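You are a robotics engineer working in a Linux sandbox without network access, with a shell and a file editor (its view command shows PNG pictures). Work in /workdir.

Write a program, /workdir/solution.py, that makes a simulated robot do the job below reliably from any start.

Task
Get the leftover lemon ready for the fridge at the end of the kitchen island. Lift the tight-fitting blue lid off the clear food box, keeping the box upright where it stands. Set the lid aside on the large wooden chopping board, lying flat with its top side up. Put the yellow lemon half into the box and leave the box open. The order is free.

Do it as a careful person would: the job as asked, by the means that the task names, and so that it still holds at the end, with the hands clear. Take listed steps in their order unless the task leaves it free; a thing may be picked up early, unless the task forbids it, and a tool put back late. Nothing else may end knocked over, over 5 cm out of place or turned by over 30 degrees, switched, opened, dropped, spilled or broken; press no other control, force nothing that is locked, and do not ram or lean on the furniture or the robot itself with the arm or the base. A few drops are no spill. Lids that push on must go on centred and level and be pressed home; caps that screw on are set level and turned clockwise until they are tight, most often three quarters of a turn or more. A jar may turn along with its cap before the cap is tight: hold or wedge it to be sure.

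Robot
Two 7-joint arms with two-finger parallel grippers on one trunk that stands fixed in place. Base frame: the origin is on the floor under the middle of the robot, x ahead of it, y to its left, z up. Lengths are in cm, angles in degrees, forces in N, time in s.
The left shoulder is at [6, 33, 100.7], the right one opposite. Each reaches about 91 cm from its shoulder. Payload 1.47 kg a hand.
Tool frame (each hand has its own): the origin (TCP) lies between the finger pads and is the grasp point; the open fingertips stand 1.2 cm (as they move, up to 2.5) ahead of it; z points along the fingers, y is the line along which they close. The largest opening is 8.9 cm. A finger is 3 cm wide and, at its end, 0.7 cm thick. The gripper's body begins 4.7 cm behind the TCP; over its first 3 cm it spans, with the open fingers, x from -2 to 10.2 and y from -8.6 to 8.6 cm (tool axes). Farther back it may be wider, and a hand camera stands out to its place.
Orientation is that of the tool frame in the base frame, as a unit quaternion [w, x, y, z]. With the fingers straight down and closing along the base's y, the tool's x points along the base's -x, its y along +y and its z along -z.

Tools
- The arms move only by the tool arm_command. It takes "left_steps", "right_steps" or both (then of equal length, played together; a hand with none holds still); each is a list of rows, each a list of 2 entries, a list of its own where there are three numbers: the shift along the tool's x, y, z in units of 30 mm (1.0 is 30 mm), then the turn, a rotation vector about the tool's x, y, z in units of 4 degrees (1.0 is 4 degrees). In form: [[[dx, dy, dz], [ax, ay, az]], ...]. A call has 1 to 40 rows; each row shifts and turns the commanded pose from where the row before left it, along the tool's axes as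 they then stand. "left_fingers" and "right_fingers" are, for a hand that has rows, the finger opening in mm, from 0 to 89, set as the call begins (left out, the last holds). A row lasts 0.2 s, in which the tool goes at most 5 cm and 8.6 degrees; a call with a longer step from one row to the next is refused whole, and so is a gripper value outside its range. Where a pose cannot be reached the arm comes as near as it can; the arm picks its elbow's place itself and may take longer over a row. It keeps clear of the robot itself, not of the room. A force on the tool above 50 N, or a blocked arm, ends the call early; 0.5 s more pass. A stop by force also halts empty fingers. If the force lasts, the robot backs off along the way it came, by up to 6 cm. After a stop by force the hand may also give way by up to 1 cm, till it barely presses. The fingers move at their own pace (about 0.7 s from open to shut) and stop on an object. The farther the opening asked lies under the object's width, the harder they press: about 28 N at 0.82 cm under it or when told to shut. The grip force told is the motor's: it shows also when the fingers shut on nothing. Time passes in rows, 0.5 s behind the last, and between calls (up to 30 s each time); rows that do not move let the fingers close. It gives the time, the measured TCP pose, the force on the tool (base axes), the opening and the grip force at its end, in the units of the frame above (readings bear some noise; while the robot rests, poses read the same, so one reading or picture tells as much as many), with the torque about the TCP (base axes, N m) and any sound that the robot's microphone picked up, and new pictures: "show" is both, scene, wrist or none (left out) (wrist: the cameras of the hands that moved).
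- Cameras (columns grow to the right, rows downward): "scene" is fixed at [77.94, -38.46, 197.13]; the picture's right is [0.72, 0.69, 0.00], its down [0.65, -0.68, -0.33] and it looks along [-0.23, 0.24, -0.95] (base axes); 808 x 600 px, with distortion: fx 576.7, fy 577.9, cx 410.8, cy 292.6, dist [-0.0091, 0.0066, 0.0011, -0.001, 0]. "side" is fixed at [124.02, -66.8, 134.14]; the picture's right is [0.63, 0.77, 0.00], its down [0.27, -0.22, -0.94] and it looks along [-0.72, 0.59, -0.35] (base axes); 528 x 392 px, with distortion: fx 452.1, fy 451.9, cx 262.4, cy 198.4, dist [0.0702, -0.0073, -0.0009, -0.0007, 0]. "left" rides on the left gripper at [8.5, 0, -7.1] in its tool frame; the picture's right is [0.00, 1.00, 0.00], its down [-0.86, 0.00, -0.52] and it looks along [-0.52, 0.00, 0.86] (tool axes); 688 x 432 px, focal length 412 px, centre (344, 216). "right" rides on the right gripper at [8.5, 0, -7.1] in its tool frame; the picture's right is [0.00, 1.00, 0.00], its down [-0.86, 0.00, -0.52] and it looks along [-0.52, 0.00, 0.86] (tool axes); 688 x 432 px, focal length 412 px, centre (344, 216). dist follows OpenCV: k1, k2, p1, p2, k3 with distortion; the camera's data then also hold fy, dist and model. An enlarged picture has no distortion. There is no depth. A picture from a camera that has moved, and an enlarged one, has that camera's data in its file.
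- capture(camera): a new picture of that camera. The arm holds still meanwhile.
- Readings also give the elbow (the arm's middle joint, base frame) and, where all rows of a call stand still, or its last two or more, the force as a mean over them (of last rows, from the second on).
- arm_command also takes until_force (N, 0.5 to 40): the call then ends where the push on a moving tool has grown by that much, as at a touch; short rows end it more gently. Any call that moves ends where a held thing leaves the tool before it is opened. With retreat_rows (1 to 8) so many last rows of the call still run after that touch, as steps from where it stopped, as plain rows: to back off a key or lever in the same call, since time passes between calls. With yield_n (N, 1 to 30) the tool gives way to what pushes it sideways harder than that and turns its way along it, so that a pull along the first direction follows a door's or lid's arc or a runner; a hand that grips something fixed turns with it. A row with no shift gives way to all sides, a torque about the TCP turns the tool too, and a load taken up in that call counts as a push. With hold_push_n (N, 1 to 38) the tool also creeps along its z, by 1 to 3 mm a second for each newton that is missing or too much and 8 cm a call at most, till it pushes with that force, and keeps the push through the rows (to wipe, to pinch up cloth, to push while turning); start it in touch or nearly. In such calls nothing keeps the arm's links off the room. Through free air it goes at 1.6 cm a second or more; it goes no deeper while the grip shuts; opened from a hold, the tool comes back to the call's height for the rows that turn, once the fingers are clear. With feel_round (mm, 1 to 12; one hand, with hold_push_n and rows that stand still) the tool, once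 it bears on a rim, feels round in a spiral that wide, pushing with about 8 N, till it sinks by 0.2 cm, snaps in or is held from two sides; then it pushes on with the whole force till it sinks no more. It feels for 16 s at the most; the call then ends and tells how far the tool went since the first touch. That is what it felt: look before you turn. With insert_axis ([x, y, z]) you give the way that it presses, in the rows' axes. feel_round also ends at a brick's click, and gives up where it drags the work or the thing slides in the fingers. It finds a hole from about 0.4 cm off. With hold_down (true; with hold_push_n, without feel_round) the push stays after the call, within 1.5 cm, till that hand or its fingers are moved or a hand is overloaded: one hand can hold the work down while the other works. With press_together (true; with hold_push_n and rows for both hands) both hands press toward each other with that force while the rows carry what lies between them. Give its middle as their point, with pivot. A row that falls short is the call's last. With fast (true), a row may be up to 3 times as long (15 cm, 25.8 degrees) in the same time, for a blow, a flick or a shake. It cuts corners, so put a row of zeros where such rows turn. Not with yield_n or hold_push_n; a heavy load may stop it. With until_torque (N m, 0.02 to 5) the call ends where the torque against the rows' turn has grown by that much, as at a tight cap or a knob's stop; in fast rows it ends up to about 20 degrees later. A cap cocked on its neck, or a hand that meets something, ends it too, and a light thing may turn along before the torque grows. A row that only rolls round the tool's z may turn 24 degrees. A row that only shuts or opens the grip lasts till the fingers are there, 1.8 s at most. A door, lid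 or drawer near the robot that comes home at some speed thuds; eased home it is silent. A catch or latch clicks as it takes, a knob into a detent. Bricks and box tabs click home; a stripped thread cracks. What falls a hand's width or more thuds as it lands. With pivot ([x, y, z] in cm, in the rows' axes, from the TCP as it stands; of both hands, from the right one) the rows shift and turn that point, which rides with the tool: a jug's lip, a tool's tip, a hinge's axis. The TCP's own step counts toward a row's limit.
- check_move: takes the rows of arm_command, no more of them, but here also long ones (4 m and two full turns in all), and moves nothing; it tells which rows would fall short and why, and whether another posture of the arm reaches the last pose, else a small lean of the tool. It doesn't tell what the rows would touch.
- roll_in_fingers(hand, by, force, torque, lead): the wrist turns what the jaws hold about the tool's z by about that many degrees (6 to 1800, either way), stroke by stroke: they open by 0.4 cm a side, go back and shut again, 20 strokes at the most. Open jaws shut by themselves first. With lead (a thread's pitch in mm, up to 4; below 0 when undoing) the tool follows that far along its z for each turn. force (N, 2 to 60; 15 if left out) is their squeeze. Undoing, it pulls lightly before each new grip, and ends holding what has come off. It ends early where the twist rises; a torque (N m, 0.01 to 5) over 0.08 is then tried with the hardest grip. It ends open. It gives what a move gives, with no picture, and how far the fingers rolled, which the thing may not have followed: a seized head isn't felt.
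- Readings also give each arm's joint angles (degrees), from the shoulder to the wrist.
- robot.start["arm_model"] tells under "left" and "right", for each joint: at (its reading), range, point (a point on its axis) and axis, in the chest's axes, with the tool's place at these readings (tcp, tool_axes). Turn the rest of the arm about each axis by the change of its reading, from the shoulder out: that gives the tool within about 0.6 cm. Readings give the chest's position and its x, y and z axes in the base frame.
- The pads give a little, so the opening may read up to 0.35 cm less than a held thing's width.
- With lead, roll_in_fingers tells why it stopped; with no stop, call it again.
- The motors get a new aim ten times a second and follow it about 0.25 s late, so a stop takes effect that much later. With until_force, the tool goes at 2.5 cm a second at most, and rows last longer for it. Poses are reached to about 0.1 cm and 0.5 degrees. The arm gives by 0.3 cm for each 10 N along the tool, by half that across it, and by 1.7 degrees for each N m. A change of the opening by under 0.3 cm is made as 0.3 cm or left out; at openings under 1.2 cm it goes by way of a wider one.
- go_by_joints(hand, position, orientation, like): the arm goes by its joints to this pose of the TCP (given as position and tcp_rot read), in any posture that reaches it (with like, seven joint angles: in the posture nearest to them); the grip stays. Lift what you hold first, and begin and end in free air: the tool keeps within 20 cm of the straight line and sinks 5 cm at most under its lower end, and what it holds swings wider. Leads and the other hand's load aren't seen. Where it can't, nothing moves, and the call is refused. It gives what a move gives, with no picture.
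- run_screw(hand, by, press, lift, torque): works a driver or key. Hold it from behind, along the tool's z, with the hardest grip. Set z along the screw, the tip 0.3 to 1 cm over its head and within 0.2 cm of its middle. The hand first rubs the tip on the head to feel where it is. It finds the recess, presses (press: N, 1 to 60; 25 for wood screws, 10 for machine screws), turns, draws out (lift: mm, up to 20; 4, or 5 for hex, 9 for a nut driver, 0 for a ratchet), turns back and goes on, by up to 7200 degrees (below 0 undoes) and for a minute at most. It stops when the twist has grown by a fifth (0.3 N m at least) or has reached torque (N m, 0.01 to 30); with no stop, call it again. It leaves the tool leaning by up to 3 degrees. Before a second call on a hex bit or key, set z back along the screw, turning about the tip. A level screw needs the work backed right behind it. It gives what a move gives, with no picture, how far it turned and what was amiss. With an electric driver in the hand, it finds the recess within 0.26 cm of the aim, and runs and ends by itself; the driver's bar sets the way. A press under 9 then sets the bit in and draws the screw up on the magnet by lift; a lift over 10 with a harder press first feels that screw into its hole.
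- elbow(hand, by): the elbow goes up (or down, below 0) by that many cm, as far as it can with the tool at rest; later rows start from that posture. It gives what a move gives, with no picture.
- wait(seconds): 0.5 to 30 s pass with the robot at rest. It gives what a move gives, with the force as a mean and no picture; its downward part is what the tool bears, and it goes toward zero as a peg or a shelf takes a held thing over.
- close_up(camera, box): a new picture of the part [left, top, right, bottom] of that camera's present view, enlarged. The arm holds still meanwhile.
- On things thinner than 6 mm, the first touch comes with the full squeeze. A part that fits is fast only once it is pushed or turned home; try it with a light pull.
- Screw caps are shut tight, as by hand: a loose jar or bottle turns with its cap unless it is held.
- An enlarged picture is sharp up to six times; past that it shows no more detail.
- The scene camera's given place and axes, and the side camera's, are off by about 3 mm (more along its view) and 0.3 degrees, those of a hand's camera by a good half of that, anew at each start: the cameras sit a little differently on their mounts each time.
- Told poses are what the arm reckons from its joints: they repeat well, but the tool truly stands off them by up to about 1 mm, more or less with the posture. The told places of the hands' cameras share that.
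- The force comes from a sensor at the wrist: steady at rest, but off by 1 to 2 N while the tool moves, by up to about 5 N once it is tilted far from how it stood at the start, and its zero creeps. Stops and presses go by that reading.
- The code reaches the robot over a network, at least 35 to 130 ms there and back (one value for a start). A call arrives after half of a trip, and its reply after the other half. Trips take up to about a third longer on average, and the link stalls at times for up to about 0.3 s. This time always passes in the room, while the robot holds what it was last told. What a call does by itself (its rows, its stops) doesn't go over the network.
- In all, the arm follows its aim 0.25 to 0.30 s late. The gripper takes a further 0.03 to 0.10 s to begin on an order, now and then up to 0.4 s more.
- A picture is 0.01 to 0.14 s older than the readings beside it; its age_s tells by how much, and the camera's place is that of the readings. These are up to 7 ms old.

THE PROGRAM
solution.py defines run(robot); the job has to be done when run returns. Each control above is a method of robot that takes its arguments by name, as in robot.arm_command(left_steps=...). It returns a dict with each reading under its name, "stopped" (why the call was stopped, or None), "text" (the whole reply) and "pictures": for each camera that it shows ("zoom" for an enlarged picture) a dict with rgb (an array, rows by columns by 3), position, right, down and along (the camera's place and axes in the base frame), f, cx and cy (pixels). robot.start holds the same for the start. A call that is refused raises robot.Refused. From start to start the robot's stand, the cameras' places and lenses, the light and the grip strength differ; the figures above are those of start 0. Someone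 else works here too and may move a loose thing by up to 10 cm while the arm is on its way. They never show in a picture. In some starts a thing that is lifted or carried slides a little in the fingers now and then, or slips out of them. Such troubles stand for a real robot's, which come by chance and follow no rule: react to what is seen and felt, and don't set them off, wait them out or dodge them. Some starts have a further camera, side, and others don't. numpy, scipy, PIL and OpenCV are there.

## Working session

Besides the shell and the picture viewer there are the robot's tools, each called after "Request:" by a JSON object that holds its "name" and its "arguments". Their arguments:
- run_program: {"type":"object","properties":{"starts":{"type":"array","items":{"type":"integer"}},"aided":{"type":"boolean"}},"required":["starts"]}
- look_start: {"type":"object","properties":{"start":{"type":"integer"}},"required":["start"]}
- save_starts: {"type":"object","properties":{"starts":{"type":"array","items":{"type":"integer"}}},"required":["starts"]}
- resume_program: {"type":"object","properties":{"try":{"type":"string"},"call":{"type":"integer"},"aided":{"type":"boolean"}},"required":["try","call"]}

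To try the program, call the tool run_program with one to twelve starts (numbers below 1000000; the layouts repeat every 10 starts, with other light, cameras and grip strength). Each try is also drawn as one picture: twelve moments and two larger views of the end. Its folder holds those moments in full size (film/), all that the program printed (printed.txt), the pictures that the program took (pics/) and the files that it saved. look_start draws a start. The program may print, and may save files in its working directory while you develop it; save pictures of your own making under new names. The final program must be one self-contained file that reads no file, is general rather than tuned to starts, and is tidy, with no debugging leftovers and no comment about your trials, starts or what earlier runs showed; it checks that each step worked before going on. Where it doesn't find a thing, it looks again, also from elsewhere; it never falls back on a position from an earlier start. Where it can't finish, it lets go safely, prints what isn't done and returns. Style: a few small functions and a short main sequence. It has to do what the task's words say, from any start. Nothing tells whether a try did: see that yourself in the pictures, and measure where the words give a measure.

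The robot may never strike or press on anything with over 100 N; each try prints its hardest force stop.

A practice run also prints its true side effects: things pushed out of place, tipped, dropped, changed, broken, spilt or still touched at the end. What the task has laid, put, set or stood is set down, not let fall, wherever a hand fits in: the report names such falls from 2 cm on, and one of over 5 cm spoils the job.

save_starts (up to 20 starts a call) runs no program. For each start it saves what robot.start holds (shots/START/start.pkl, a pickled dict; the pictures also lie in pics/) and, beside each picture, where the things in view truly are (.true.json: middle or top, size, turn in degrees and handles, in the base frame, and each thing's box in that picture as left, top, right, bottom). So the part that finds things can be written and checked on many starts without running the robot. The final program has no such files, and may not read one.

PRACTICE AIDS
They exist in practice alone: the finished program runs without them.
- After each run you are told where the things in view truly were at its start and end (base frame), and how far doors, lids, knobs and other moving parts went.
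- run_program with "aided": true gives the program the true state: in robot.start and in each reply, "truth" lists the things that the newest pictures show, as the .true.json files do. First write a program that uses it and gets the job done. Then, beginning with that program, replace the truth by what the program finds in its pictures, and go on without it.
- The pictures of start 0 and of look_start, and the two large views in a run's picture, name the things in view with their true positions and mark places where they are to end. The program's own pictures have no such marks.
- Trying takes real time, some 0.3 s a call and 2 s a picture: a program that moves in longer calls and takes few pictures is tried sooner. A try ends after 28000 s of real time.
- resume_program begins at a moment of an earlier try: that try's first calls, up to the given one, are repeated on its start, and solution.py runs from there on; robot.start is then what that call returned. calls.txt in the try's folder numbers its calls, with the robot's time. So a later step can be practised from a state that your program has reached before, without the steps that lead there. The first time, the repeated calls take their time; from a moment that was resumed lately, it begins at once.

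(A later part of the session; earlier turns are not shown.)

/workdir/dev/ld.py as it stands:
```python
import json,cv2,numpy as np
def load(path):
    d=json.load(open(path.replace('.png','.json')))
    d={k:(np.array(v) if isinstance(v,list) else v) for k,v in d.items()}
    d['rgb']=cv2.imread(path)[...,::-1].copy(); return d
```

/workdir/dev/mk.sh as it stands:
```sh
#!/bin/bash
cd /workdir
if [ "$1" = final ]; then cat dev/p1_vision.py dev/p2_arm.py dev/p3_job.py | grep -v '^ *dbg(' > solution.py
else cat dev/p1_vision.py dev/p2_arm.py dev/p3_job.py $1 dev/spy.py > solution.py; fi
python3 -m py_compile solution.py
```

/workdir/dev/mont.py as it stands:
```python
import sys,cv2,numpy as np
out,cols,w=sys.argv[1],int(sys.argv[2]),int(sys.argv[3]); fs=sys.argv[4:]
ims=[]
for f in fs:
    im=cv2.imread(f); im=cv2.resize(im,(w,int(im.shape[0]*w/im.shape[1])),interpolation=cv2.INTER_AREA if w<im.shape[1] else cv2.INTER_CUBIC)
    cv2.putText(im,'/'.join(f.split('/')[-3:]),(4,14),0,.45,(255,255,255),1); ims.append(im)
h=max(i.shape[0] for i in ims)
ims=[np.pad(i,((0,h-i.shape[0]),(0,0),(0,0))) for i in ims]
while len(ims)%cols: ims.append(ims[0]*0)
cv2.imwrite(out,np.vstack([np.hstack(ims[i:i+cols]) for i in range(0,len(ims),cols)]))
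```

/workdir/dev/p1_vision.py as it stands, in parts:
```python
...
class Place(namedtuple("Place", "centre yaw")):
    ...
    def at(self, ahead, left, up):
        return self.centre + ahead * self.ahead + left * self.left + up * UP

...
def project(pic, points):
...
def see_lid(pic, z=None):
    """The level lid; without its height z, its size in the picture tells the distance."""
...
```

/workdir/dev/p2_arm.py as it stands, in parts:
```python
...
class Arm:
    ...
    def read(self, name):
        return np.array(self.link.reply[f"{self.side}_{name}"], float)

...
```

Request:
{"name": "run_program", "arguments": {"starts": [102,103,109,112,113,114,115,116,117,118,119,120]}}

```text
start 102: the program ran to its end; ended at 114 s after 74 calls; force stops 0; side effects: none; picture: runs/028_start102/film.png
truly, at the start (base frame, cm): food box middle [57.7, 6.3, 94.4], turned -178.0 degrees; lid middle [57.7, 6.3, 97.3], turned -178.0 degrees; wooden board middle [60.0, -29.6, 92.5], turned -178.0 degrees; lemon half middle [71.7, 34.8, 92.8], turned 92.0 degrees
truly, at the end (base frame, cm): food box middle [58.0, 6.2, 94.4], turned -177.0 degrees; lid middle [60.2, -28.8, 95.4], turned -179.0 degrees; wooden board middle [60.0, -29.6, 92.5], turned -178.0 degrees; lemon half middle [57.9, 6.1, 93.2], turned 3.0 degrees; orange half middle [90.1, 25.5, 93.2], turned 92.0 degrees
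Done: the lid lies on the board and the lemon is in the open box.

start 103: the program ran to its end; ended at 114 s after 73 calls; force stops 0; side effects: none; picture: runs/028_start103/film.png
truly, at the start (base frame, cm): food box middle [58.3, 12.7, 94.6], turned -176.0 degrees; lid middle [58.3, 12.7, 97.5], turned -176.0 degrees; wooden board middle [61.8, -23.1, 92.7], turned -176.0 degrees; lemon half middle [71.3, 41.7, 93.0], turned 94.0 degrees
truly, at the end (base frame, cm): food box middle [58.6, 12.8, 94.6], turned -176.0 degrees; lid middle [63.0, -23.6, 95.6], turned -176.0 degrees; wooden board middle [61.8, -23.1, 92.7], turned -176.0 degrees; lemon half middle [58.4, 13.1, 93.4], turned -3.0 degrees; orange half middle [89.9, 33.0, 93.4], turned 94.0 degrees
Done: the lid lies on the board and the lemon is in the open box.

start 109: the program ran to its end; ended at 114 s after 70 calls; force stops 0; side effects: none; picture: runs/028_start109/film.png
truly, at the start (base frame, cm): food box middle [56.3, 5.6, 93.6], turned -177.0 degrees; lid middle [56.3, 5.6, 96.5], turned -177.0 degrees; wooden board middle [59.1, -30.3, 91.7], turned -177.0 degrees; lemon half middle [69.9, 34.3, 92.0], turned 93.0 degrees
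truly, at the end (base frame, cm): food box middle [56.6, 5.5, 93.6], turned -176.0 degrees; lid middle [59.2, -30.9, 94.6], turned -177.0 degrees; wooden board middle [59.1, -30.3, 91.7], turned -177.0 degrees; lemon half middle [56.3, 5.3, 92.4], turned 5.0 degrees; orange half middle [88.3, 25.3, 92.4], turned 93.0 degrees
Done: the lid lies on the board and the lemon is in the open box.

start 112: the program ran to its end; ended at 112 s after 74 calls; force stops 0; side effects: none; picture: runs/028_start112/film.png
truly, at the start (base frame, cm): food box middle [57.7, 6.3, 94.4], turned -178.0 degrees; lid middle [57.7, 6.3, 97.3], turned -178.0 degrees; wooden board middle [60.0, -29.6, 92.5], turned -178.0 degrees; lemon half middle [71.7, 34.8, 92.8], turned 92.0 degrees
truly, at the end (base frame, cm): food box middle [57.9, 6.3, 94.4], turned -177.0 degrees; lid middle [59.3, -29.8, 95.4], turned -178.0 degrees; wooden board middle [60.0, -29.6, 92.5], turned -178.0 degrees; lemon half middle [57.8, 6.1, 93.2], turned 3.0 degrees; orange half middle [90.1, 25.5, 93.2], turned 92.0 degrees
Done: the lid lies on the board and the lemon is in the open box.

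start 113: the program ran to its end; ended at 113 s after 71 calls; force stops 0; side effects: none; picture: runs/028_start113/film.png
truly, at the start (base frame, cm): food box middle [58.3, 12.7, 94.6], turned -176.0 degrees; lid middle [58.3, 12.7, 97.5], turned -176.0 degrees; wooden board middle [61.8, -23.1, 92.7], turned -176.0 degrees; lemon half middle [71.3, 41.7, 93.0], turned 94.0 degrees
truly, at the end (base frame, cm): food box middle [58.5, 12.8, 94.6], turned -176.0 degrees; lid middle [61.2, -22.8, 95.6], turned -176.0 degrees; wooden board middle [61.8, -23.1, 92.7], turned -176.0 degrees; lemon half middle [58.2, 12.7, 93.4], turned -4.0 degrees; orange half middle [89.9, 33.0, 93.4], turned 94.0 degrees
Done: the lid lies on the board and the lemon is in the open box.

start 114: the program ran to its end; ended at 110 s after 70 calls; force stops 0; side effects: none; picture: runs/028_start114/film.png
truly, at the start (base frame, cm): food box middle [61.1, 10.9, 94.8], turned -175.0 degrees; lid middle [61.1, 10.9, 97.7], turned -175.0 degrees; wooden board middle [65.3, -24.9, 92.9], turned -175.0 degrees; lemon half middle [73.5, 40.1, 93.3], turned 95.0 degrees
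truly, at the end (base frame, cm): food box middle [61.2, 11.0, 94.8], turned -175.0 degrees; lid middle [64.5, -25.5, 95.8], turned -176.0 degrees; wooden board middle [65.3, -24.9, 92.9], turned -175.0 degrees; lemon half middle [61.2, 11.1, 93.7], turned 5.0 degrees; orange half middle [92.3, 31.8, 93.7], turned 95.0 degrees
Done: the lid lies on the board and the lemon is in the open box.

start 115: the program ran to its end; ended at 112 s after 70 calls; force stops 0; side effects: none; picture: runs/028_start115/film.png
truly, at the start (base frame, cm): food box middle [59.9, 12.2, 93.6], turned -176.0 degrees; lid middle [59.9, 12.2, 96.6], turned -176.0 degrees; wooden board middle [63.7, -23.6, 91.7], turned -176.0 degrees; lemon half middle [72.7, 41.3, 92.1], turned 94.0 degrees
truly, at the end (base frame, cm): food box middle [60.2, 12.2, 93.7], turned -175.0 degrees; lid middle [64.3, -23.5, 94.7], turned -176.0 degrees; wooden board middle [63.7, -23.6, 91.7], turned -176.0 degrees; lemon half middle [60.3, 12.3, 92.5], turned 2.0 degrees; orange half middle [91.5, 32.7, 92.5], turned 94.0 degrees
Done: the lid lies on the board and the lemon is in the open box.

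start 116: the program ran to its end; ended at 116 s after 73 calls; force stops 0; side effects: none; picture: runs/028_start116/film.png
truly, at the start (base frame, cm): food box middle [57.6, 3.1, 95.1], turned 177.0 degrees; lid middle [57.6, 3.1, 98.0], turned 177.0 degrees; wooden board middle [56.9, -32.9, 93.2], turned 177.0 degrees; lemon half middle [73.9, 30.4, 93.5], turned 87.0 degrees
truly, at the end (base frame, cm): food box middle [58.0, 3.3, 95.1], turned 177.0 degrees; lid middle [56.2, -33.3, 96.1], turned 177.0 degrees; wooden board middle [56.9, -32.9, 93.2], turned 177.0 degrees; lemon half middle [57.5, 3.0, 93.9], turned -3.0 degrees; orange half middle [91.4, 19.5, 93.9], turned 87.0 degrees
Done: the lid lies on the board and the lemon is in the open box.

start 117: the program ran to its end; ended at 114 s after 71 calls; force stops 0; side effects: none; picture: runs/028_start117/film.png
truly, at the start (base frame, cm): food box middle [52.6, 2.4, 94.4], turned 177.0 degrees; lid middle [52.6, 2.4, 97.3], turned 177.0 degrees; wooden board middle [51.5, -33.6, 92.5], turned 177.0 degrees; lemon half middle [69.3, 29.4, 92.8], turned 87.0 degrees
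truly, at the end (base frame, cm): food box middle [52.8, 2.4, 94.4], turned 177.0 degrees; lid middle [51.7, -33.5, 95.4], turned 177.0 degrees; wooden board middle [51.5, -33.6, 92.5], turned 177.0 degrees; lemon half middle [52.7, 2.5, 93.3], turned -3.0 degrees; orange half middle [86.6, 18.4, 93.2], turned 87.0 degrees
truly, parts that move: island towel cabinet top drawer slides from 0 (shut) to 408 (open) mm: 58.4 at the start, 58.4 to 58.4 on the way, 58.4 at the end
Done: the lid lies on the board and the lemon is in the open box.

start 118: the program ran to its end; ended at 114 s after 74 calls; force stops 0; side effects: none; picture: runs/028_start118/film.png
truly, at the start (base frame, cm): food box middle [61.8, 8.4, 94.0], turned -179.0 degrees; lid middle [61.8, 8.4, 96.9], turned -179.0 degrees; wooden board middle [63.2, -27.5, 92.1], turned -179.0 degrees; lemon half middle [76.4, 36.6, 92.4], turned 91.0 degrees
truly, at the end (base frame, cm): food box middle [62.0, 8.7, 94.0], turned -179.0 degrees; lid middle [63.4, -27.5, 95.0], turned 178.0 degrees; wooden board middle [63.2, -27.5, 92.1], turned -179.0 degrees; lemon half middle [62.3, 8.8, 92.8], turned -2.0 degrees; orange half middle [94.6, 26.8, 92.8], turned 91.0 degrees
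Done: the lid lies on the board and the lemon is in the open box.

start 119: the program ran to its end; ended at 115 s after 76 calls; force stops 0; side effects: none; picture: runs/028_start119/film.png
truly, at the start (base frame, cm): food box middle [56.3, 5.6, 93.6], turned -177.0 degrees; lid middle [56.3, 5.6, 96.5], turned -177.0 degrees; wooden board middle [59.1, -30.3, 91.7], turned -177.0 degrees; lemon half middle [69.9, 34.3, 92.0], turned 93.0 degrees
truly, at the end (base frame, cm): food box middle [56.6, 5.4, 93.6], turned -176.0 degrees; lid middle [58.0, -29.9, 94.6], turned -177.0 degrees; wooden board middle [59.1, -30.3, 91.7], turned -177.0 degrees; lemon half middle [56.7, 5.6, 92.4], turned 5.0 degrees; orange half middle [88.3, 25.3, 92.4], turned 93.0 degrees
Done: the lid lies on the board and the lemon is in the open box.

start 120: the program ran to its end; ended at 109 s after 72 calls; force stops 0; side effects: none; picture: runs/028_start120/film.png
truly, at the start (base frame, cm): food box middle [56.8, -0.9, 94.3], turned 177.0 degrees; lid middle [56.8, -0.9, 97.2], turned 177.0 degrees; wooden board middle [55.9, -36.9, 92.3], turned 177.0 degrees; lemon half middle [73.2, 26.3, 92.7], turned 87.0 degrees
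truly, at the end (base frame, cm): food box middle [57.0, -0.8, 94.3], turned 177.0 degrees; lid middle [55.5, -37.7, 95.3], turned 177.0 degrees; wooden board middle [55.9, -36.9, 92.3], turned 177.0 degrees; lemon half middle [56.8, -0.7, 93.1], turned 2.0 degrees; orange half middle [90.7, 15.3, 93.1], turned 87.0 degrees
Done: the lid lies on the board and the lemon is in the open box.
```

```bash
cd /workdir && python3 dev/rep.py 028
```

```text
102: w-3.76 pop lidT b0.96 l l sq11/0.43 s0.05 b0.93 Done
103: w-3.87 pop lidT b0.89 l sq13/0.34 s0.49 b0.88 Done
109: w-3.70 pop lidT b0.82 l sq11/0.48 s0.00 b0.79 Done
112: w-3.77 pop lidT b0.85 l l sq11/0.35 s-0.04 b0.88 Done
113: w-3.81 pop lidT b0.71 l sq12/0.43 s0.47 b0.72 Done
114: w-3.83 pop lidT b0.87 l sq13/0.46 s0.01 b0.87 Done
115: w-3.71 pop lidT b0.89 l sq10/0.43 s-0.01 b0.86 Done
116: w-3.62 pop lidT b0.61 b0.58 l sq12/0.38 s0.04 b0.67 Done
117: w-3.83 pop lidT b0.94 l sq11/0.43 s0.05 b0.92 Done
118: w-3.83 pop lidT b0.87 b0.92 l sq13/0.41 s0.01 b0.90 Done
119: w-3.74 pop lidT b0.92 l l sq13/0.37 s-0.01 b0.91 Done
120: w-3.84 pop lidT b0.92 l sq12/0.43 s0.35 b0.92 Done
```

Request:
{"name": "save_starts", "arguments": {"starts": [200,201,202,203,204,205,206,207,208,209,210,211,212,213,214,215,216,217,218,219]}}

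```text
shots/200: start.pkl, pics/000_scene.true.json, pics/000_right.true.json, pics/000_left.true.json, pics/000_side.true.json
shots/201: start.pkl, pics/000_scene.true.json, pics/000_right.true.json, pics/000_left.true.json, pics/000_side.true.json
shots/202: start.pkl, pics/000_scene.true.json, pics/000_right.true.json, pics/000_left.true.json, pics/000_side.true.json
shots/203: start.pkl, pics/000_scene.true.json, pics/000_right.true.json, pics/000_left.true.json, pics/000_side.true.json
shots/204: start.pkl, pics/000_scene.true.json, pics/000_right.true.json, pics/000_left.true.json, pics/000_side.true.json
shots/205: start.pkl, pics/000_scene.true.json, pics/000_right.true.json, pics/000_left.true.json, pics/000_side.true.json
shots/206: start.pkl, pics/000_scene.true.json, pics/000_right.true.json, pics/000_left.true.json, pics/000_side.true.json
shots/207: start.pkl, pics/000_scene.true.json, pics/000_right.true.json, pics/000_left.true.json, pics/000_side.true.json
shots/208: start.pkl, pics/000_scene.true.json, pics/000_right.true.json, pics/000_left.true.json, pics/000_side.true.json
shots/209: start.pkl, pics/000_scene.true.json, pics/000_right.true.json, pics/000_left.true.json, pics/000_side.true.json
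shots/210: start.pkl, pics/000_scene.true.json, pics/000_right.true.json, pics/000_left.true.json, pics/000_side.true.json
shots/211: start.pkl, pics/000_scene.true.json, pics/000_right.true.json, pics/000_left.true.json, pics/000_side.true.json
shots/212: start.pkl, pics/000_scene.true.json, pics/000_right.true.json, pics/000_left.true.json, pics/000_side.true.json
shots/213: start.pkl, pics/000_scene.true.json, pics/000_right.true.json, pics/000_left.true.json, pics/000_side.true.json
shots/214: start.pkl, pics/000_scene.true.json, pics/000_right.true.json, pics/000_left.true.json, pics/000_side.true.json
shots/215: start.pkl, pics/000_scene.true.json, pics/000_right.true.json, pics/000_left.true.json, pics/000_side.true.json
shots/216: start.pkl, pics/000_scene.true.json, pics/000_right.true.json, pics/000_left.true.json, pics/000_side.true.json
shots/217: start.pkl, pics/000_scene.true.json, pics/000_right.true.json, pics/000_left.true.json, pics/000_side.true.json
shots/218: start.pkl, pics/000_scene.true.json, pics/000_right.true.json, pics/000_left.true.json, pics/000_side.true.json
shots/219: start.pkl, pics/000_scene.true.json, pics/000_right.true.json, pics/000_left.true.json, pics/000_side.true.json
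```

```bash
cd /workdir && cat dev/t_vis.py; grep "^\.\. \(open box\|box\)" runs/028_start11[68]/log.txt | sed 's/.*start//; s/.log.txt:..//; s/Place(centre=array//' | cut -c1-100
```

```text
import sys,pickle,json,time; sys.path.insert(0,'dev')
import p1_vision as V, numpy as np
np.set_printoptions(precision=2,suppress=True,linewidth=200)
last=[0]
V.dbg=lambda *a:last.__setitem__(0,a[-1])
rows=[]
for i in map(int,sys.argv[1:]):
    s=pickle.load(open(f'shots/{i}/start.pkl','rb'))
    T={t['name']:t for t in json.load(open(f'shots/{i}/pics/000_scene.true.json'))['things']}
    def err(p,n,k=0):
        if p is None or n not in T: print(i,n,'NONE',n in T); return np.full(4,np.nan)
        return np.r_[p.centre-np.r_[T[n]['centre'][:2],T[n]['foot_top_z'][k]],(p.yaw-T[n]['yaw']+90)%180-90]
    p=s['pictures']['scene']; t=time.process_time()
    lid=V.see_lid(p); z=T['food box']['foot_top_z'][0]
    box=V.Place(np.r_[T['lid']['centre'][:2],z],0) if lid is None else V.Place(lid.at(0,0,-5.1),lid.yaw)
    rows.append(np.r_[err(lid,'lid'),err(V.see_lemon(p,box.on_level(z)),'lemon half')[:2],err(V.see_board(p,box),'wooden board',1),last[0],time.process_time()-t])
rows=np.array(rows)
print('lid xyz yaw | lemon xy | board xyz yaw contrast | cpu')
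for f in (np.nanmin,np.nanmean,np.nanmax,np.nanstd): print(f(rows,0))
116 box ([57.78,  3.14, 92.14]), yaw=-2.6615674758017436)
116 box ([57.77,  3.16, 92.19]), yaw=-2.6062334236440683)
116 open box ([58.23,  3.42, 98.29]), yaw=-2.6062334236440683) 0.6105366
116 open box ([58.44,  3.61, 98.29]), yaw=-2.6062334236440683) 0.5760691
116 open box ([58.24,  3.52, 98.29]), yaw=-2.6062334236440683) 0.6692643
118 box ([61.63,  8.55, 91.07]), yaw=0.7227683576638587)
118 box ([61.64,  8.52, 91.05]), yaw=0.7433529037568981)
118 open box ([62.39,  9.12, 97.15]), yaw=0.7433529037568981) 0.87381583
118 open box ([62.24,  8.97, 97.15]), yaw=0.7433529037568981) 0.9202214
118 open box ([62.34,  9.07, 97.15]), yaw=0.7433529037568981) 0.90428346
```

```bash
cd /workdir && python3 dev/t_vis.py $(seq 200 219)
```

```text
lid xyz yaw | lemon xy | board xyz yaw contrast | cpu
[-1.06 -0.48 -2.26 -0.19 -0.85 -1.36 -1.17 -0.73 -2.26 -0.19  0.29  0.31]
[-0.17  0.21 -1.05  0.25 -0.03  0.09 -0.14 -0.08 -1.07  0.25  0.34  0.36]
[ 0.57  1.02 -0.23  0.82  0.93  1.26  0.66  1.32 -0.33  0.82  0.38  0.47]
[0.45 0.47 0.67 0.29 0.44 0.53 0.46 0.44 0.67 0.29 0.02 0.03]
```

Request:
{"name": "run_program", "arguments": {"starts": [121,122,123,124,125,126,127,128,129,130,131,132]}}

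```text
start 121: the program ran to its end; ended at 108 s after 68 calls; force stops 0; side effects: none; picture: runs/030_start121/film.png
truly, at the start (base frame, cm): food box middle [56.9, 10.4, 94.7], turned -177.0 degrees; lid middle [56.9, 10.4, 97.7], turned -177.0 degrees; wooden board middle [60.1, -25.5, 92.8], turned -177.0 degrees; lemon half middle [70.2, 39.2, 93.2], turned 93.0 degrees
truly, at the end (base frame, cm): food box middle [57.1, 10.3, 94.8], turned -176.0 degrees; lid middle [59.5, -26.0, 95.8], turned -176.0 degrees; wooden board middle [60.1, -25.5, 92.8], turned -177.0 degrees; lemon half middle [57.0, 9.9, 93.6], turned 0.0 degrees; orange half middle [88.8, 30.3, 93.6], turned 93.0 degrees
Done: the lid lies on the board and the lemon is in the open box.

start 122: the program ran to its end; ended at 113 s after 71 calls; force stops 0; side effects: none; picture: runs/030_start122/film.png
truly, at the start (base frame, cm): food box middle [57.7, 6.3, 94.4], turned -178.0 degrees; lid middle [57.7, 6.3, 97.3], turned -178.0 degrees; wooden board middle [60.0, -29.6, 92.5], turned -178.0 degrees; lemon half middle [71.7, 34.8, 92.8], turned 92.0 degrees
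truly, at the end (base frame, cm): food box middle [57.9, 6.2, 94.4], turned -178.0 degrees; lid middle [59.6, -30.1, 95.4], turned -178.0 degrees; wooden board middle [60.0, -29.6, 92.5], turned -178.0 degrees; lemon half middle [58.1, 6.3, 93.2], turned 3.0 degrees; orange half middle [90.1, 25.5, 93.2], turned 92.0 degrees
Done: the lid lies on the board and the lemon is in the open box.

start 123: the program ran to its end; ended at 112 s after 70 calls; force stops 0; side effects: none; picture: runs/030_start123/film.png
truly, at the start (base frame, cm): food box middle [58.3, 12.7, 94.6], turned -176.0 degrees; lid middle [58.3, 12.7, 97.5], turned -176.0 degrees; wooden board middle [61.8, -23.1, 92.7], turned -176.0 degrees; lemon half middle [71.3, 41.7, 93.0], turned 94.0 degrees
truly, at the end (base frame, cm): food box middle [58.5, 12.7, 94.6], turned -175.0 degrees; lid middle [61.1, -22.6, 95.6], turned -176.0 degrees; wooden board middle [61.8, -23.1, 92.7], turned -176.0 degrees; lemon half middle [58.6, 12.7, 93.4], turned -2.0 degrees; orange half middle [89.9, 33.0, 93.4], turned 94.0 degrees
Done: the lid lies on the board and the lemon is in the open box.

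start 124: the program ran to its end; ended at 115 s after 72 calls; force stops 0; side effects: none; picture: runs/030_start124/film.png
truly, at the start (base frame, cm): food box middle [61.0, 10.9, 94.8], turned -175.0 degrees; lid middle [61.0, 10.9, 97.7], turned -175.0 degrees; wooden board middle [65.3, -24.8, 92.9], turned -175.0 degrees; lemon half middle [73.5, 40.2, 93.3], turned 95.0 degrees
truly, at the end (base frame, cm): food box middle [61.2, 10.9, 94.8], turned -174.0 degrees; lid middle [65.7, -25.5, 95.8], turned -175.0 degrees; wooden board middle [65.3, -24.8, 92.9], turned -175.0 degrees; lemon half middle [61.4, 11.0, 93.7], turned 5.0 degrees; orange half middle [92.3, 31.8, 93.7], turned 95.0 degrees
Done: the lid lies on the board and the lemon is in the open box.

start 125: the program ran to its end; ended at 146 s after 101 calls; force stops 0; side effects: none; picture: runs/030_start125/film.png
truly, at the start (base frame, cm): food box middle [59.9, 12.2, 93.6], turned -176.0 degrees; lid middle [59.9, 12.2, 96.6], turned -176.0 degrees; wooden board middle [63.7, -23.6, 91.7], turned -176.0 degrees; lemon half middle [72.7, 41.3, 92.1], turned 94.0 degrees
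truly, at the end (base frame, cm): food box middle [60.1, 12.1, 93.7], turned -175.0 degrees; lid middle [63.6, -23.6, 94.7], turned -176.0 degrees; wooden board middle [63.7, -23.6, 91.7], turned -176.0 degrees; lemon half middle [60.1, 11.9, 92.5], turned 63.0 degrees; orange half middle [91.5, 32.7, 92.5], turned 94.0 degrees
Done: the lid lies on the board and the lemon is in the open box.

start 126: the program ran to its end; ended at 111 s after 71 calls; force stops 0; side effects: none; picture: runs/030_start126/film.png
truly, at the start (base frame, cm): food box middle [57.6, 3.1, 95.1], turned 177.0 degrees; lid middle [57.6, 3.1, 98.0], turned 177.0 degrees; wooden board middle [56.9, -32.9, 93.2], turned 177.0 degrees; lemon half middle [73.9, 30.4, 93.5], turned 87.0 degrees
truly, at the end (base frame, cm): food box middle [57.7, 3.2, 95.1], turned 177.0 degrees; lid middle [56.6, -32.3, 96.1], turned 177.0 degrees; wooden board middle [56.9, -32.9, 93.2], turned 177.0 degrees; lemon half middle [57.4, 3.2, 93.9], turned -3.0 degrees; orange half middle [91.4, 19.5, 93.9], turned 87.0 degrees
Done: the lid lies on the board and the lemon is in the open box.

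start 127: the program ran to its end; ended at 112 s after 72 calls; force stops 0; side effects: none; picture: runs/030_start127/film.png
truly, at the start (base frame, cm): food box middle [52.6, 2.4, 94.4], turned 177.0 degrees; lid middle [52.6, 2.4, 97.3], turned 177.0 degrees; wooden board middle [51.5, -33.6, 92.5], turned 177.0 degrees; lemon half middle [69.3, 29.4, 92.8], turned 87.0 degrees
truly, at the end (base frame, cm): food box middle [52.8, 2.2, 94.4], turned 177.0 degrees; lid middle [51.6, -33.8, 95.4], turned 177.0 degrees; wooden board middle [51.5, -33.6, 92.5], turned 177.0 degrees; lemon half middle [52.7, 2.5, 93.3], turned -4.0 degrees; orange half middle [86.6, 18.4, 93.2], turned 87.0 degrees
Done: the lid lies on the board and the lemon is in the open box.

start 128: the program ran to its end; ended at 118 s after 73 calls; force stops 0; side effects: none; picture: runs/030_start128/film.png
truly, at the start (base frame, cm): food box middle [61.8, 8.4, 94.0], turned -179.0 degrees; lid middle [61.8, 8.4, 96.9], turned -179.0 degrees; wooden board middle [63.2, -27.5, 92.1], turned -179.0 degrees; lemon half middle [76.4, 36.6, 92.4], turned 91.0 degrees
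truly, at the end (base frame, cm): food box middle [62.1, 8.3, 94.0], turned -179.0 degrees; lid middle [63.7, -28.0, 95.0], turned -179.0 degrees; wooden board middle [63.2, -27.5, 92.1], turned -179.0 degrees; lemon half middle [61.8, 8.3, 92.8], turned -2.0 degrees; orange half middle [94.6, 26.8, 92.8], turned 91.0 degrees
Done: the lid lies on the board and the lemon is in the open box.

start 129: the program ran to its end; ended at 108 s after 69 calls; force stops 0; side effects: none; picture: runs/030_start129/film.png
truly, at the start (base frame, cm): food box middle [56.3, 5.6, 93.6], turned -177.0 degrees; lid middle [56.3, 5.6, 96.5], turned -177.0 degrees; wooden board middle [59.1, -30.3, 91.7], turned -177.0 degrees; lemon half middle [69.9, 34.3, 92.0], turned 93.0 degrees
truly, at the end (base frame, cm): food box middle [56.5, 5.5, 93.6], turned -176.0 degrees; lid middle [58.3, -31.0, 94.6], turned -177.0 degrees; wooden board middle [59.1, -30.3, 91.7], turned -177.0 degrees; lemon half middle [56.2, 5.2, 92.4], turned 5.0 degrees; orange half middle [88.3, 25.2, 92.4], turned 93.0 degrees
Done: the lid lies on the board and the lemon is in the open box.

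start 130: the program ran to its end; ended at 115 s after 73 calls; force stops 0; side effects: none; picture: runs/030_start130/film.png
truly, at the start (base frame, cm): food box middle [56.8, -0.9, 94.3], turned 177.0 degrees; lid middle [56.8, -0.9, 97.2], turned 177.0 degrees; wooden board middle [55.9, -36.9, 92.3], turned 177.0 degrees; lemon half middle [73.2, 26.3, 92.7], turned 87.0 degrees
truly, at the end (base frame, cm): food box middle [56.8, -0.9, 94.3], turned 177.0 degrees; lid middle [55.3, -38.3, 95.3], turned 177.0 degrees; wooden board middle [55.9, -36.9, 92.3], turned 177.0 degrees; lemon half middle [57.0, -0.8, 93.1], turned 0.0 degrees; orange half middle [90.7, 15.4, 93.1], turned 87.0 degrees
Done: the lid lies on the board and the lemon is in the open box.

start 131: the program ran to its end; ended at 142 s after 97 calls; force stops 0; side effects: none; picture: runs/030_start131/film.png
truly, at the start (base frame, cm): food box middle [56.9, 10.4, 94.7], turned -177.0 degrees; lid middle [56.9, 10.4, 97.7], turned -177.0 degrees; wooden board middle [60.1, -25.5, 92.8], turned -177.0 degrees; lemon half middle [70.2, 39.2, 93.2], turned 93.0 degrees
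truly, at the end (base frame, cm): food box middle [57.1, 10.4, 94.8], turned -177.0 degrees; lid middle [59.6, -25.7, 95.8], turned -177.0 degrees; wooden board middle [60.1, -25.5, 92.8], turned -177.0 degrees; lemon half middle [56.5, 10.9, 93.9], turned -4.0 degrees; orange half middle [88.8, 30.3, 93.6], turned 93.0 degrees
Done: the lid lies on the board and the lemon is in the open box.

start 132: the program ran to its end; ended at 112 s after 71 calls; force stops 0; side effects: none; picture: runs/030_start132/film.png
truly, at the start (base frame, cm): food box middle [57.7, 6.3, 94.4], turned -178.0 degrees; lid middle [57.7, 6.3, 97.3], turned -178.0 degrees; wooden board middle [60.0, -29.6, 92.5], turned -178.0 degrees; lemon half middle [71.7, 34.8, 92.8], turned 92.0 degrees
truly, at the end (base frame, cm): food box middle [58.0, 6.5, 94.4], turned -179.0 degrees; lid middle [59.8, -29.2, 95.4], turned -179.0 degrees; wooden board middle [60.0, -29.6, 92.5], turned -178.0 degrees; lemon half middle [57.6, 6.4, 93.2], turned 3.0 degrees; orange half middle [90.1, 25.5, 93.2], turned 92.0 degrees
Done: the lid lies on the board and the lemon is in the open box.
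```

```bash
cd /workdir && python3 dev/rep.py 029
```

```text
(no output)
```

```bash
cd /workdir && python3 dev/rep.py 030
```

```text
121: w-3.77 pop LOST#32R+9.4s lidT b0.88 l sq12/0.47 s0.49 b0.86 Done
122: w-3.82 pop lidT b0.82 l sq12/0.41 s-0.01 b0.85 Done
123: w-3.87 pop lidT b0.85 l sq13/0.41 s0.23 b0.82 Done
124: w-3.84 pop lidT b0.83 l sq12/0.38 s0.03 b0.81 Done
125: w-3.79 pop lidT b0.66 l l l sq12/0.37 LOST#72L+4.6s s6.80 b0.68 l sq14/0.38 s-0.01 b0.69 Done
126: w-3.74 pop lidT b0.76 l sq12/0.43 s-0.01 b0.77 Done
127: w-3.81 pop lidT b0.80 l sq10/0.42 s-0.01 b0.77 Done
128: w-3.91 pop lidT b0.93 l sq12/0.39 s-0.08 b0.91 Done
129: w-3.74 pop lidT b0.71 l sq12/0.46 s0.02 b0.75 Done
130: w-3.80 pop lidT b0.88 l l sq11/0.40 s0.03 b0.87 Done
131: w-3.73 pop lidT b0.88 l l sq11/0.44 LOST#70L+4.8s s6.69 b0.91 l sq10/0.40 heldX s0.04 b0.90 Done
132: w-4.02 pop lidT b0.81 l sq12/0.47 s0.00 b0.78 Done
```

View /workdir/runs/030_start131/film.png

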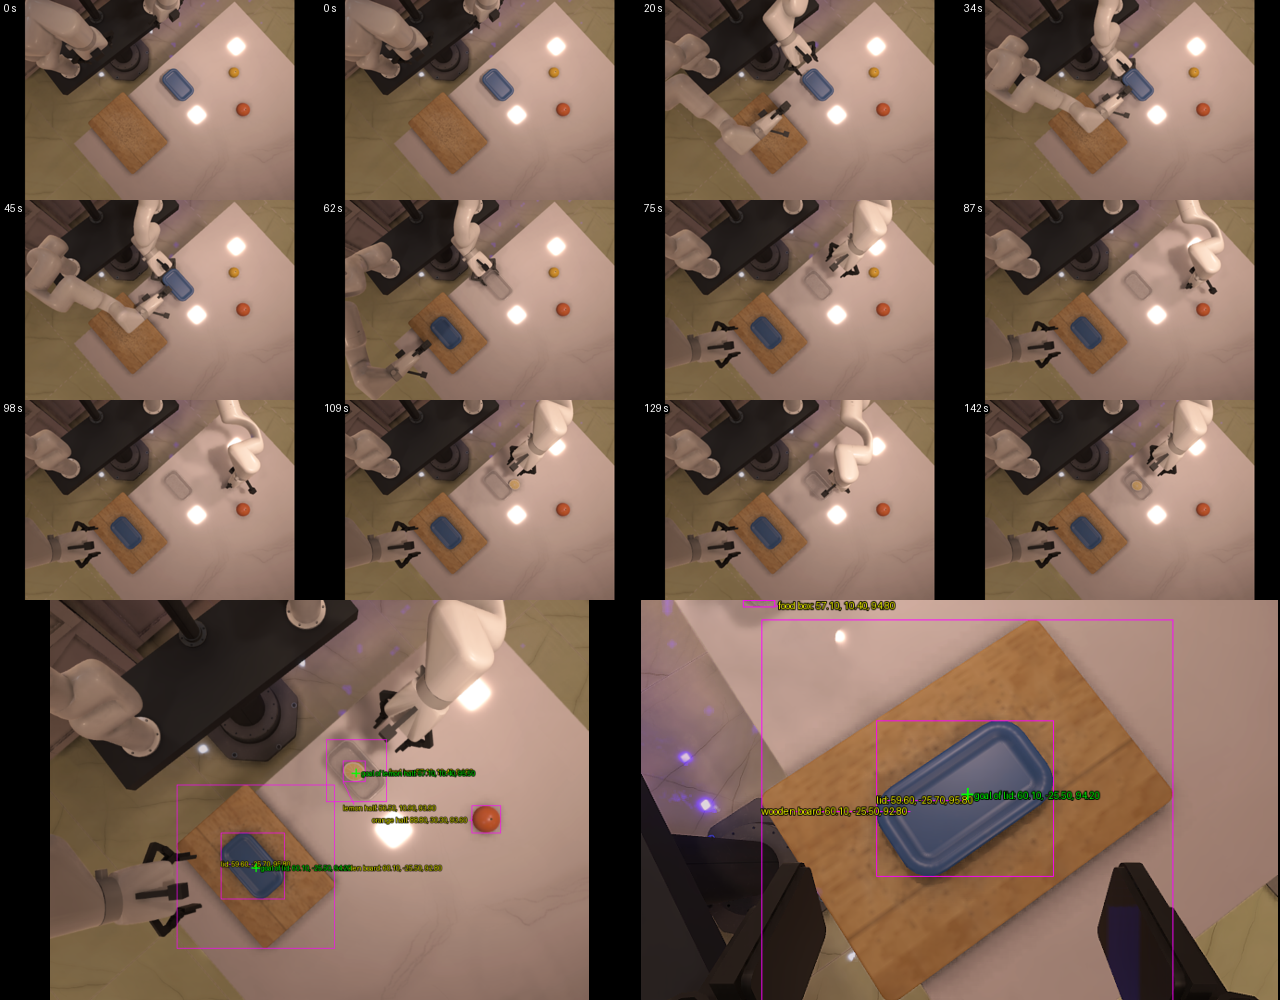

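```bash
cd /workdir && cat dev/x2.py; dev/mk.sh dev/x2.py
```

```text
_lay = lay_lid_down; _n=[0]
def lay_lid_down(job,*a):
    """test: open the fingers part way"""
    _n[0]+=1
    if _n[0]>1: return _lay(job,*a)
    v=DROPS[min(DROPS,key=lambda k:apart(np.array(k),job.box.centre[:2]))]
    arm=job.right
    P=lambda v: beside(job.box, v-0.4, np.interp(v,[10,16],[8.2,7.2]), np.interp(v,[10,16],[10,14]))
    arm.move(P(v),step=2.5); arm.grip(2.6); arm.move(P(v+2.5)); arm.grip(0); dbg('DROP',v); _lay(job,*a)
def move_lemon(job): pass
DROPS={(56.8,-0.9):0.7,(56.9,10.4):2.5,(57.7,6.3):4,(58.3,12.7):6,(61,10.9):0,(59.9,12.2):1.5,(57.6,3.1):5,(52.6,2.4):27,(61.8,8.4):3.2,(56.3,5.6):29}
```

```bash
cd /workdir && sed -i '/^def move_lemon/d; s/^DROPS=.*/DROPS={(56.8,-0.9):0.7,(56.9,10.4):8,(57.7,6.3):4,(58.3,12.7):11,(61,10.9):0,(59.9,12.2):1.5,(57.6,3.1):15,(52.6,2.4):19,(61.8,8.4):23,(56.3,5.6):2.5}/' dev/x2.py && dev/mk.sh dev/x2.py
```

```text
(no output)
```

Request:
{"name": "run_program", "arguments": {"starts": [40,41,42,43,44,45,46,47,48,49]}}

```text
start 40: the program ran to its end; ended at 135 s after 86 calls; force stops 0; side effects: none; picture: runs/031_start40/film.png
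truly, at the start (base frame, cm): food box middle [56.8, -0.9, 94.3], turned 177.0 degrees; lid middle [56.8, -0.9, 97.2], turned 177.0 degrees; wooden board middle [55.9, -36.9, 92.3], turned 177.0 degrees; lemon half middle [73.2, 26.3, 92.7], turned 87.0 degrees
truly, at the end (base frame, cm): food box middle [57.0, -1.0, 94.3], turned 177.0 degrees; lid middle [55.6, -38.0, 95.3], turned 177.0 degrees; wooden board middle [55.9, -36.9, 92.3], turned 177.0 degrees; lemon half middle [57.0, -0.9, 93.1], turned 0.0 degrees; orange half middle [90.7, 15.3, 93.1], turned 87.0 degrees
Done: the lid lies on the board and the lemon is in the open box.

start 41: the program ran to its end; ended at 151 s after 98 calls; force stops 0; side effects: none; picture: runs/031_start41/film.png
truly, at the start (base frame, cm): food box middle [56.9, 10.4, 94.7], turned -177.0 degrees; lid middle [56.9, 10.4, 97.7], turned -177.0 degrees; wooden board middle [60.1, -25.5, 92.8], turned -177.0 degrees; lemon half middle [70.2, 39.2, 93.2], turned 93.0 degrees
truly, at the end (base frame, cm): food box middle [57.1, 10.8, 94.8], turned -176.0 degrees; lid middle [59.5, -26.9, 95.8], turned -169.0 degrees; wooden board middle [60.1, -25.5, 92.8], turned -177.0 degrees; lemon half middle [57.2, 10.4, 93.6], turned 2.0 degrees; orange half middle [88.8, 30.3, 93.6], turned 93.0 degrees
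Done: the lid lies on the board and the lemon is in the open box.

start 42: the program ran to its end; ended at 301 s after 159 calls; force stops 0; side effects: none; picture: runs/031_start42/film.png
truly, at the start (base frame, cm): food box middle [57.7, 6.3, 94.4], turned -178.0 degrees; lid middle [57.7, 6.3, 97.3], turned -178.0 degrees; wooden board middle [60.0, -29.6, 92.5], turned -178.0 degrees; lemon half middle [71.7, 34.8, 92.8], turned 92.0 degrees
truly, at the end (base frame, cm): food box middle [57.9, 6.3, 94.4], turned -178.0 degrees; lid middle [58.4, -5.8, 92.2], turned 179.0 degrees; wooden board middle [60.0, -29.6, 92.5], turned -178.0 degrees; lemon half middle [57.7, 6.0, 93.2], turned -2.0 degrees; orange half middle [90.1, 25.5, 93.2], turned 92.0 degrees
Not done: the lid is not flat on the board (the lid keeps slipping away).

start 43: the program ran to its end; ended at 133 s after 86 calls; force stops 0; side effects: none; picture: runs/031_start43/film.png
truly, at the start (base frame, cm): food box middle [58.3, 12.7, 94.6], turned -176.0 degrees; lid middle [58.3, 12.7, 97.5], turned -176.0 degrees; wooden board middle [61.8, -23.1, 92.7], turned -176.0 degrees; lemon half middle [71.3, 41.7, 93.0], turned 94.0 degrees
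truly, at the end (base frame, cm): food box middle [58.5, 12.8, 94.6], turned -176.0 degrees; lid middle [62.1, -21.7, 95.6], turned -176.0 degrees; wooden board middle [62.1, -23.3, 92.7], turned -176.0 degrees; lemon half middle [58.4, 12.8, 93.4], turned -8.0 degrees; orange half middle [89.9, 33.0, 93.4], turned 94.0 degrees
Done: the lid lies on the board and the lemon is in the open box.

start 44: the program ran to its end; ended at 265 s after 187 calls; force stops 0; side effects: none; picture: runs/031_start44/film.png
truly, at the start (base frame, cm): food box middle [61.0, 10.9, 94.8], turned -175.0 degrees; lid middle [61.0, 10.9, 97.7], turned -175.0 degrees; wooden board middle [65.3, -24.8, 92.9], turned -175.0 degrees; lemon half middle [73.5, 40.2, 93.3], turned 95.0 degrees
truly, at the end (base frame, cm): food box middle [61.3, 11.1, 94.8], turned -175.0 degrees; lid middle [65.2, -26.3, 95.8], turned -176.0 degrees; wooden board middle [65.3, -24.8, 92.9], turned -175.0 degrees; lemon half middle [61.1, 11.3, 94.0], turned -108.0 degrees; orange half middle [92.3, 31.8, 93.7], turned 95.0 degrees
Done: the lid lies on the board and the lemon is in the open box.

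start 45: the program ran to its end; ended at 141 s after 87 calls; force stops 0; side effects: none; picture: runs/031_start45/film.png
truly, at the start (base frame, cm): food box middle [60.0, 12.2, 93.6], turned -176.0 degrees; lid middle [60.0, 12.2, 96.6], turned -176.0 degrees; wooden board middle [63.7, -23.6, 91.7], turned -176.0 degrees; lemon half middle [72.7, 41.2, 92.1], turned 94.0 degrees
truly, at the end (base frame, cm): food box middle [60.2, 12.3, 93.7], turned -176.0 degrees; lid middle [63.6, -23.9, 94.7], turned -175.0 degrees; wooden board middle [63.7, -23.6, 91.7], turned -176.0 degrees; lemon half middle [60.0, 12.2, 92.5], turned 2.0 degrees; orange half middle [91.5, 32.7, 92.5], turned 94.0 degrees
Done: the lid lies on the board and the lemon is in the open box.

start 46: the program ran to its end; ended at 172 s after 100 calls; force stops 0; side effects: none; picture: runs/031_start46/film.png
truly, at the start (base frame, cm): food box middle [57.6, 3.1, 95.1], turned 177.0 degrees; lid middle [57.6, 3.1, 98.0], turned 177.0 degrees; wooden board middle [56.9, -32.9, 93.2], turned 177.0 degrees; lemon half middle [73.9, 30.4, 93.5], turned 87.0 degrees
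truly, at the end (base frame, cm): food box middle [57.8, 3.2, 95.1], turned 177.0 degrees; lid middle [56.8, -33.8, 96.1], turned 178.0 degrees; wooden board middle [56.9, -32.9, 93.2], turned 177.0 degrees; lemon half middle [57.5, 3.2, 93.9], turned -4.0 degrees; orange half middle [91.4, 19.5, 93.9], turned 87.0 degrees
Done: the lid lies on the board and the lemon is in the open box.

start 47: the program ran to its end; ended at 174 s after 101 calls; force stops 0; side effects: none; picture: runs/031_start47/film.png
truly, at the start (base frame, cm): food box middle [52.6, 2.4, 94.4], turned 177.0 degrees; lid middle [52.6, 2.4, 97.3], turned 177.0 degrees; wooden board middle [51.5, -33.6, 92.5], turned 177.0 degrees; lemon half middle [69.3, 29.4, 92.8], turned 87.0 degrees
truly, at the end (base frame, cm): food box middle [52.9, 2.3, 94.4], turned 176.0 degrees; lid middle [52.3, -33.7, 95.4], turned 176.0 degrees; wooden board middle [51.5, -33.6, 92.5], turned 177.0 degrees; lemon half middle [52.7, 2.4, 93.3], turned -3.0 degrees; orange half middle [86.6, 18.4, 93.2], turned 87.0 degrees
truly, parts that move: island towel cabinet top drawer slides from 0 (shut) to 408 (open) mm: 58.4 at the start, 58.4 to 58.4 on the way, 58.4 at the end
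Done: the lid lies on the board and the lemon is in the open box.

start 48: the program ran to its end; ended at 199 s after 109 calls; force stops 0; side effects: none; picture: runs/031_start48/film.png
truly, at the start (base frame, cm): food box middle [61.8, 8.4, 94.0], turned -179.0 degrees; lid middle [61.8, 8.4, 96.9], turned -179.0 degrees; wooden board middle [63.2, -27.5, 92.1], turned -179.0 degrees; lemon half middle [76.4, 36.6, 92.4], turned 91.0 degrees
truly, at the end (base frame, cm): food box middle [62.0, 8.3, 94.0], turned -179.0 degrees; lid middle [63.3, -27.0, 95.0], turned -179.0 degrees; wooden board middle [63.2, -27.5, 92.1], turned -179.0 degrees; lemon half middle [62.2, 8.4, 92.8], turned -2.0 degrees; orange half middle [94.6, 26.8, 92.8], turned 91.0 degrees
Done: the lid lies on the board and the lemon is in the open box.

start 49: the program ran to its end; ended at 276 s after 166 calls; force stops 0; side effects: none; picture: runs/031_start49/film.png
truly, at the start (base frame, cm): food box middle [56.3, 5.6, 93.6], turned -177.0 degrees; lid middle [56.3, 5.6, 96.5], turned -177.0 degrees; wooden board middle [59.1, -30.3, 91.7], turned -177.0 degrees; lemon half middle [69.9, 34.3, 92.0], turned 93.0 degrees
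truly, at the end (base frame, cm): food box middle [56.6, 6.0, 93.6], turned -177.0 degrees; lid middle [61.5, -27.5, 93.6], turned 169.0 degrees; wooden board middle [59.1, -30.3, 91.7], turned -177.0 degrees; lemon half middle [56.4, 5.5, 92.4], turned 5.0 degrees; orange half middle [88.3, 25.3, 92.4], turned 93.0 degrees
Done: the lid lies on the board and the lemon is in the open box.
```

```bash
cd /workdir && python3 dev/rep.py 031
```

```text
40: w-3.85 pop lidT lidT b0.76 l sq11/0.35 s-0.01 b0.78 Done
41: w-3.73 pop lidT lidT b0.78 l l l sq10/0.44 s0.01 b0.77 Done
42: w-3.73 pop LOST#37R+11.7s lidT lidT lidT lidT lidT lidT lidT lidT lidT Not done: the lid is not flat on the board (the lid keeps slipping away). b0.77 l l l l sq10/0.39 s0.02 b0.71
43: w-3.77 pop lidT LOST#51R+40.8s lidT b0.90 l sq10/0.40 LOST#82L+5.9s s6.72 b0.90 Done
44: w-3.69 pop lidT lidT b0.90 l sq13/0.38 LOST#81L+4.4s s6.85 b0.94 l sq12/0.40 LOST#105L+3.2s s7.06 b0.96 l l l sq14/0.37 LOST#138L+4.0s s6.86 b0.94 l sq4/0.18 LOST#159L+1.9s heldX s7.19 b0.91 l sq11/0.42 heldX s0.15 b0.92 Done
45: w-3.82 pop lidT lidT b0.80 l sq11/0.32 s0.00 b0.83 Done
46: w-3.83 pop lidT lidT lidT b0.85 l sq15/0.40 s-0.03 b0.86 Done
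47: w-3.78 pop lidT lidT lidT b0.87 l sq10/0.39 s0.02 b0.91 Done
48: w-3.75 pop lidF lidT lidT lidT b0.89 l sq11/0.50 s-0.06 b0.89 Done
49: w-3.79 pop lidT lidF lidT lidT lidN lidT lidT lidT b0.85 NONE l sq12/0.39 s-0.01 b0.87 Done
```

```bash
cd /workdir && python3 - <<'EOF'
import glob,re,numpy as np
num=lambda s:[float(x) for x in re.findall(r'-?\d+\.?\d*(?:e-?\d+)?',s)]
A=[]
for d in sorted(glob.glob('runs/02[4-8]_*')+glob.glob('runs/03[01]_*')):
    L=open(d+'/log.txt').read(); z=float(re.search(r'\.\. counter (\S+)',L).group(1))
    h=[round(num(l)[2]-z,2) for l in L.split('\n') if l.startswith('.. lid') and l.endswith('True')]
    if d[5:8]=='031': print(d[5:],h)
    elif h: A.append(h[-1])
print(len(A),np.percentile(A,[0,5,25,50,75,95,100]),np.std(A))
EOF
python3 dev/mont.py /tmp/m.png 3 460 $(ls runs/031_start49/pics/*right.png | tail -1) $(ls runs/031_start42/pics/*right.png | tail -1) $(ls runs/031_start48/pics/*right.png | tail -1)
```

```text
031_start40 [5.87, 3.12]
031_start41 [1.59, 2.84]
031_start42 [0.01, -0.15, -0.18, -0.14, -0.18, -0.15, -0.12, -0.18, -0.18]
031_start43 [1.0, 3.1]
031_start44 [6.67, 3.0]
031_start45 [5.56, 2.71]
031_start46 [1.16, 1.09, 3.17]
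031_start47 [0.93, 1.14, 3.12]
031_start48 [0.94, 0.78, 2.86]
031_start49 [0.92, 3.46, -0.2, -0.01, 0.03, 1.88]
68 [2.38   2.511  2.6875 2.9    3.005  3.319  3.54  ] 0.23857764073240276
```

View /tmp/m.png

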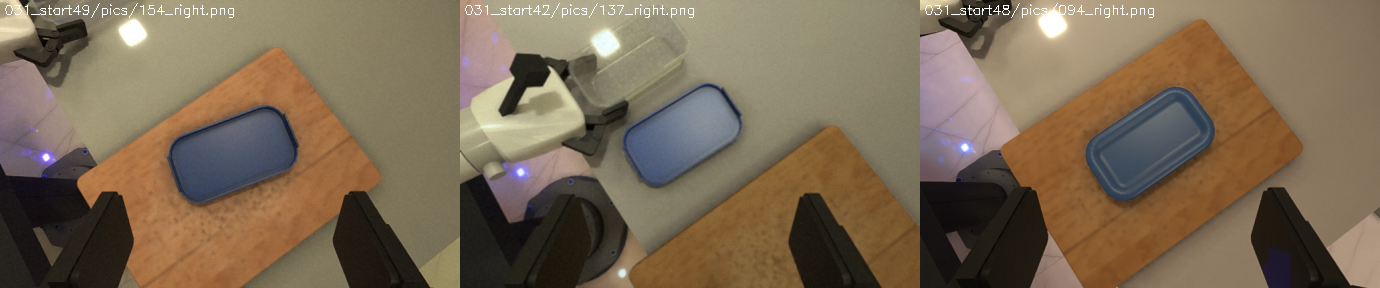

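```bash
cd /workdir && cat > dev/t_top.py <<'EOF'
import sys,re,glob,numpy as np,cv2
sys.path.insert(0,'dev')
from ld import load
from multiprocessing import Pool
from scipy.ndimage import map_coordinates
import p1_vision as V
np.set_printoptions(precision=3,suppress=True)
def one(f):
    p=load(f); lid=V.see_lid(p)
    if not lid: return None
    o=[]
    for w in (3.3,3.6,3.9):
        ahead,left=np.mgrid[-4:4:40j,-w:w:40j][...,None]
        px=V.project(p,lid.at(ahead,left,V.LID_HEIGHT)).astype(np.float32)
        prof=np.log(cv2.remap(p['rgb'],px,None,cv2.INTER_LINEAR).mean((0,2))+1)
        x=np.arange(40); o.append(np.ptp(prof-np.polyval(np.polyfit(x,prof,4),x)))
    return f,o
fs=[f for f in glob.glob('runs/02[4-8]*/pics/*_right.png')+glob.glob('runs/03*/pics/*_right.png') if '000_' not in f]
R=[r for r in Pool(4).map(one,fs) if r]
R.sort(key=lambda r:r[1][1]); print(len(R))
for f,o in R[:20]+R[-1:]: print(f[5:],np.array(o))
EOF
python3 dev/t_top.py
```

```text
117
031_start49/pics/133_right.png [0.01  0.033 0.07 ]
031_start42/pics/051_right.png [0.013 0.034 0.07 ]
031_start49/pics/154_right.png [0.009 0.039 0.101]
031_start42/pics/106_right.png [0.016 0.039 0.065]
031_start42/pics/117_right.png [0.01  0.04  0.071]
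031_start42/pics/063_right.png [0.014 0.042 0.063]
031_start42/pics/085_right.png [0.016 0.042 0.06 ]
031_start42/pics/074_right.png [0.015 0.043 0.063]
031_start42/pics/096_right.png [0.014 0.044 0.062]
031_start42/pics/137_right.png [0.021 0.045 0.049]
031_start42/pics/094_right.png [0.04  0.046 0.05 ]
031_start42/pics/083_right.png [0.04  0.048 0.056]
031_start42/pics/115_right.png [0.043 0.049 0.062]
031_start42/pics/104_right.png [0.048 0.05  0.057]
031_start42/pics/072_right.png [0.043 0.05  0.068]
031_start42/pics/061_right.png [0.044 0.05  0.091]
031_start42/pics/127_right.png [0.022 0.051 0.062]
031_start49/pics/118_right.png [0.013 0.064 0.115]
031_start49/pics/116_right.png [0.078 0.124 0.233]
031_start44/pics/048_right.png [0.108 0.164 0.212]
031_start48/pics/072_right.png [0.312 0.398 0.428]
```

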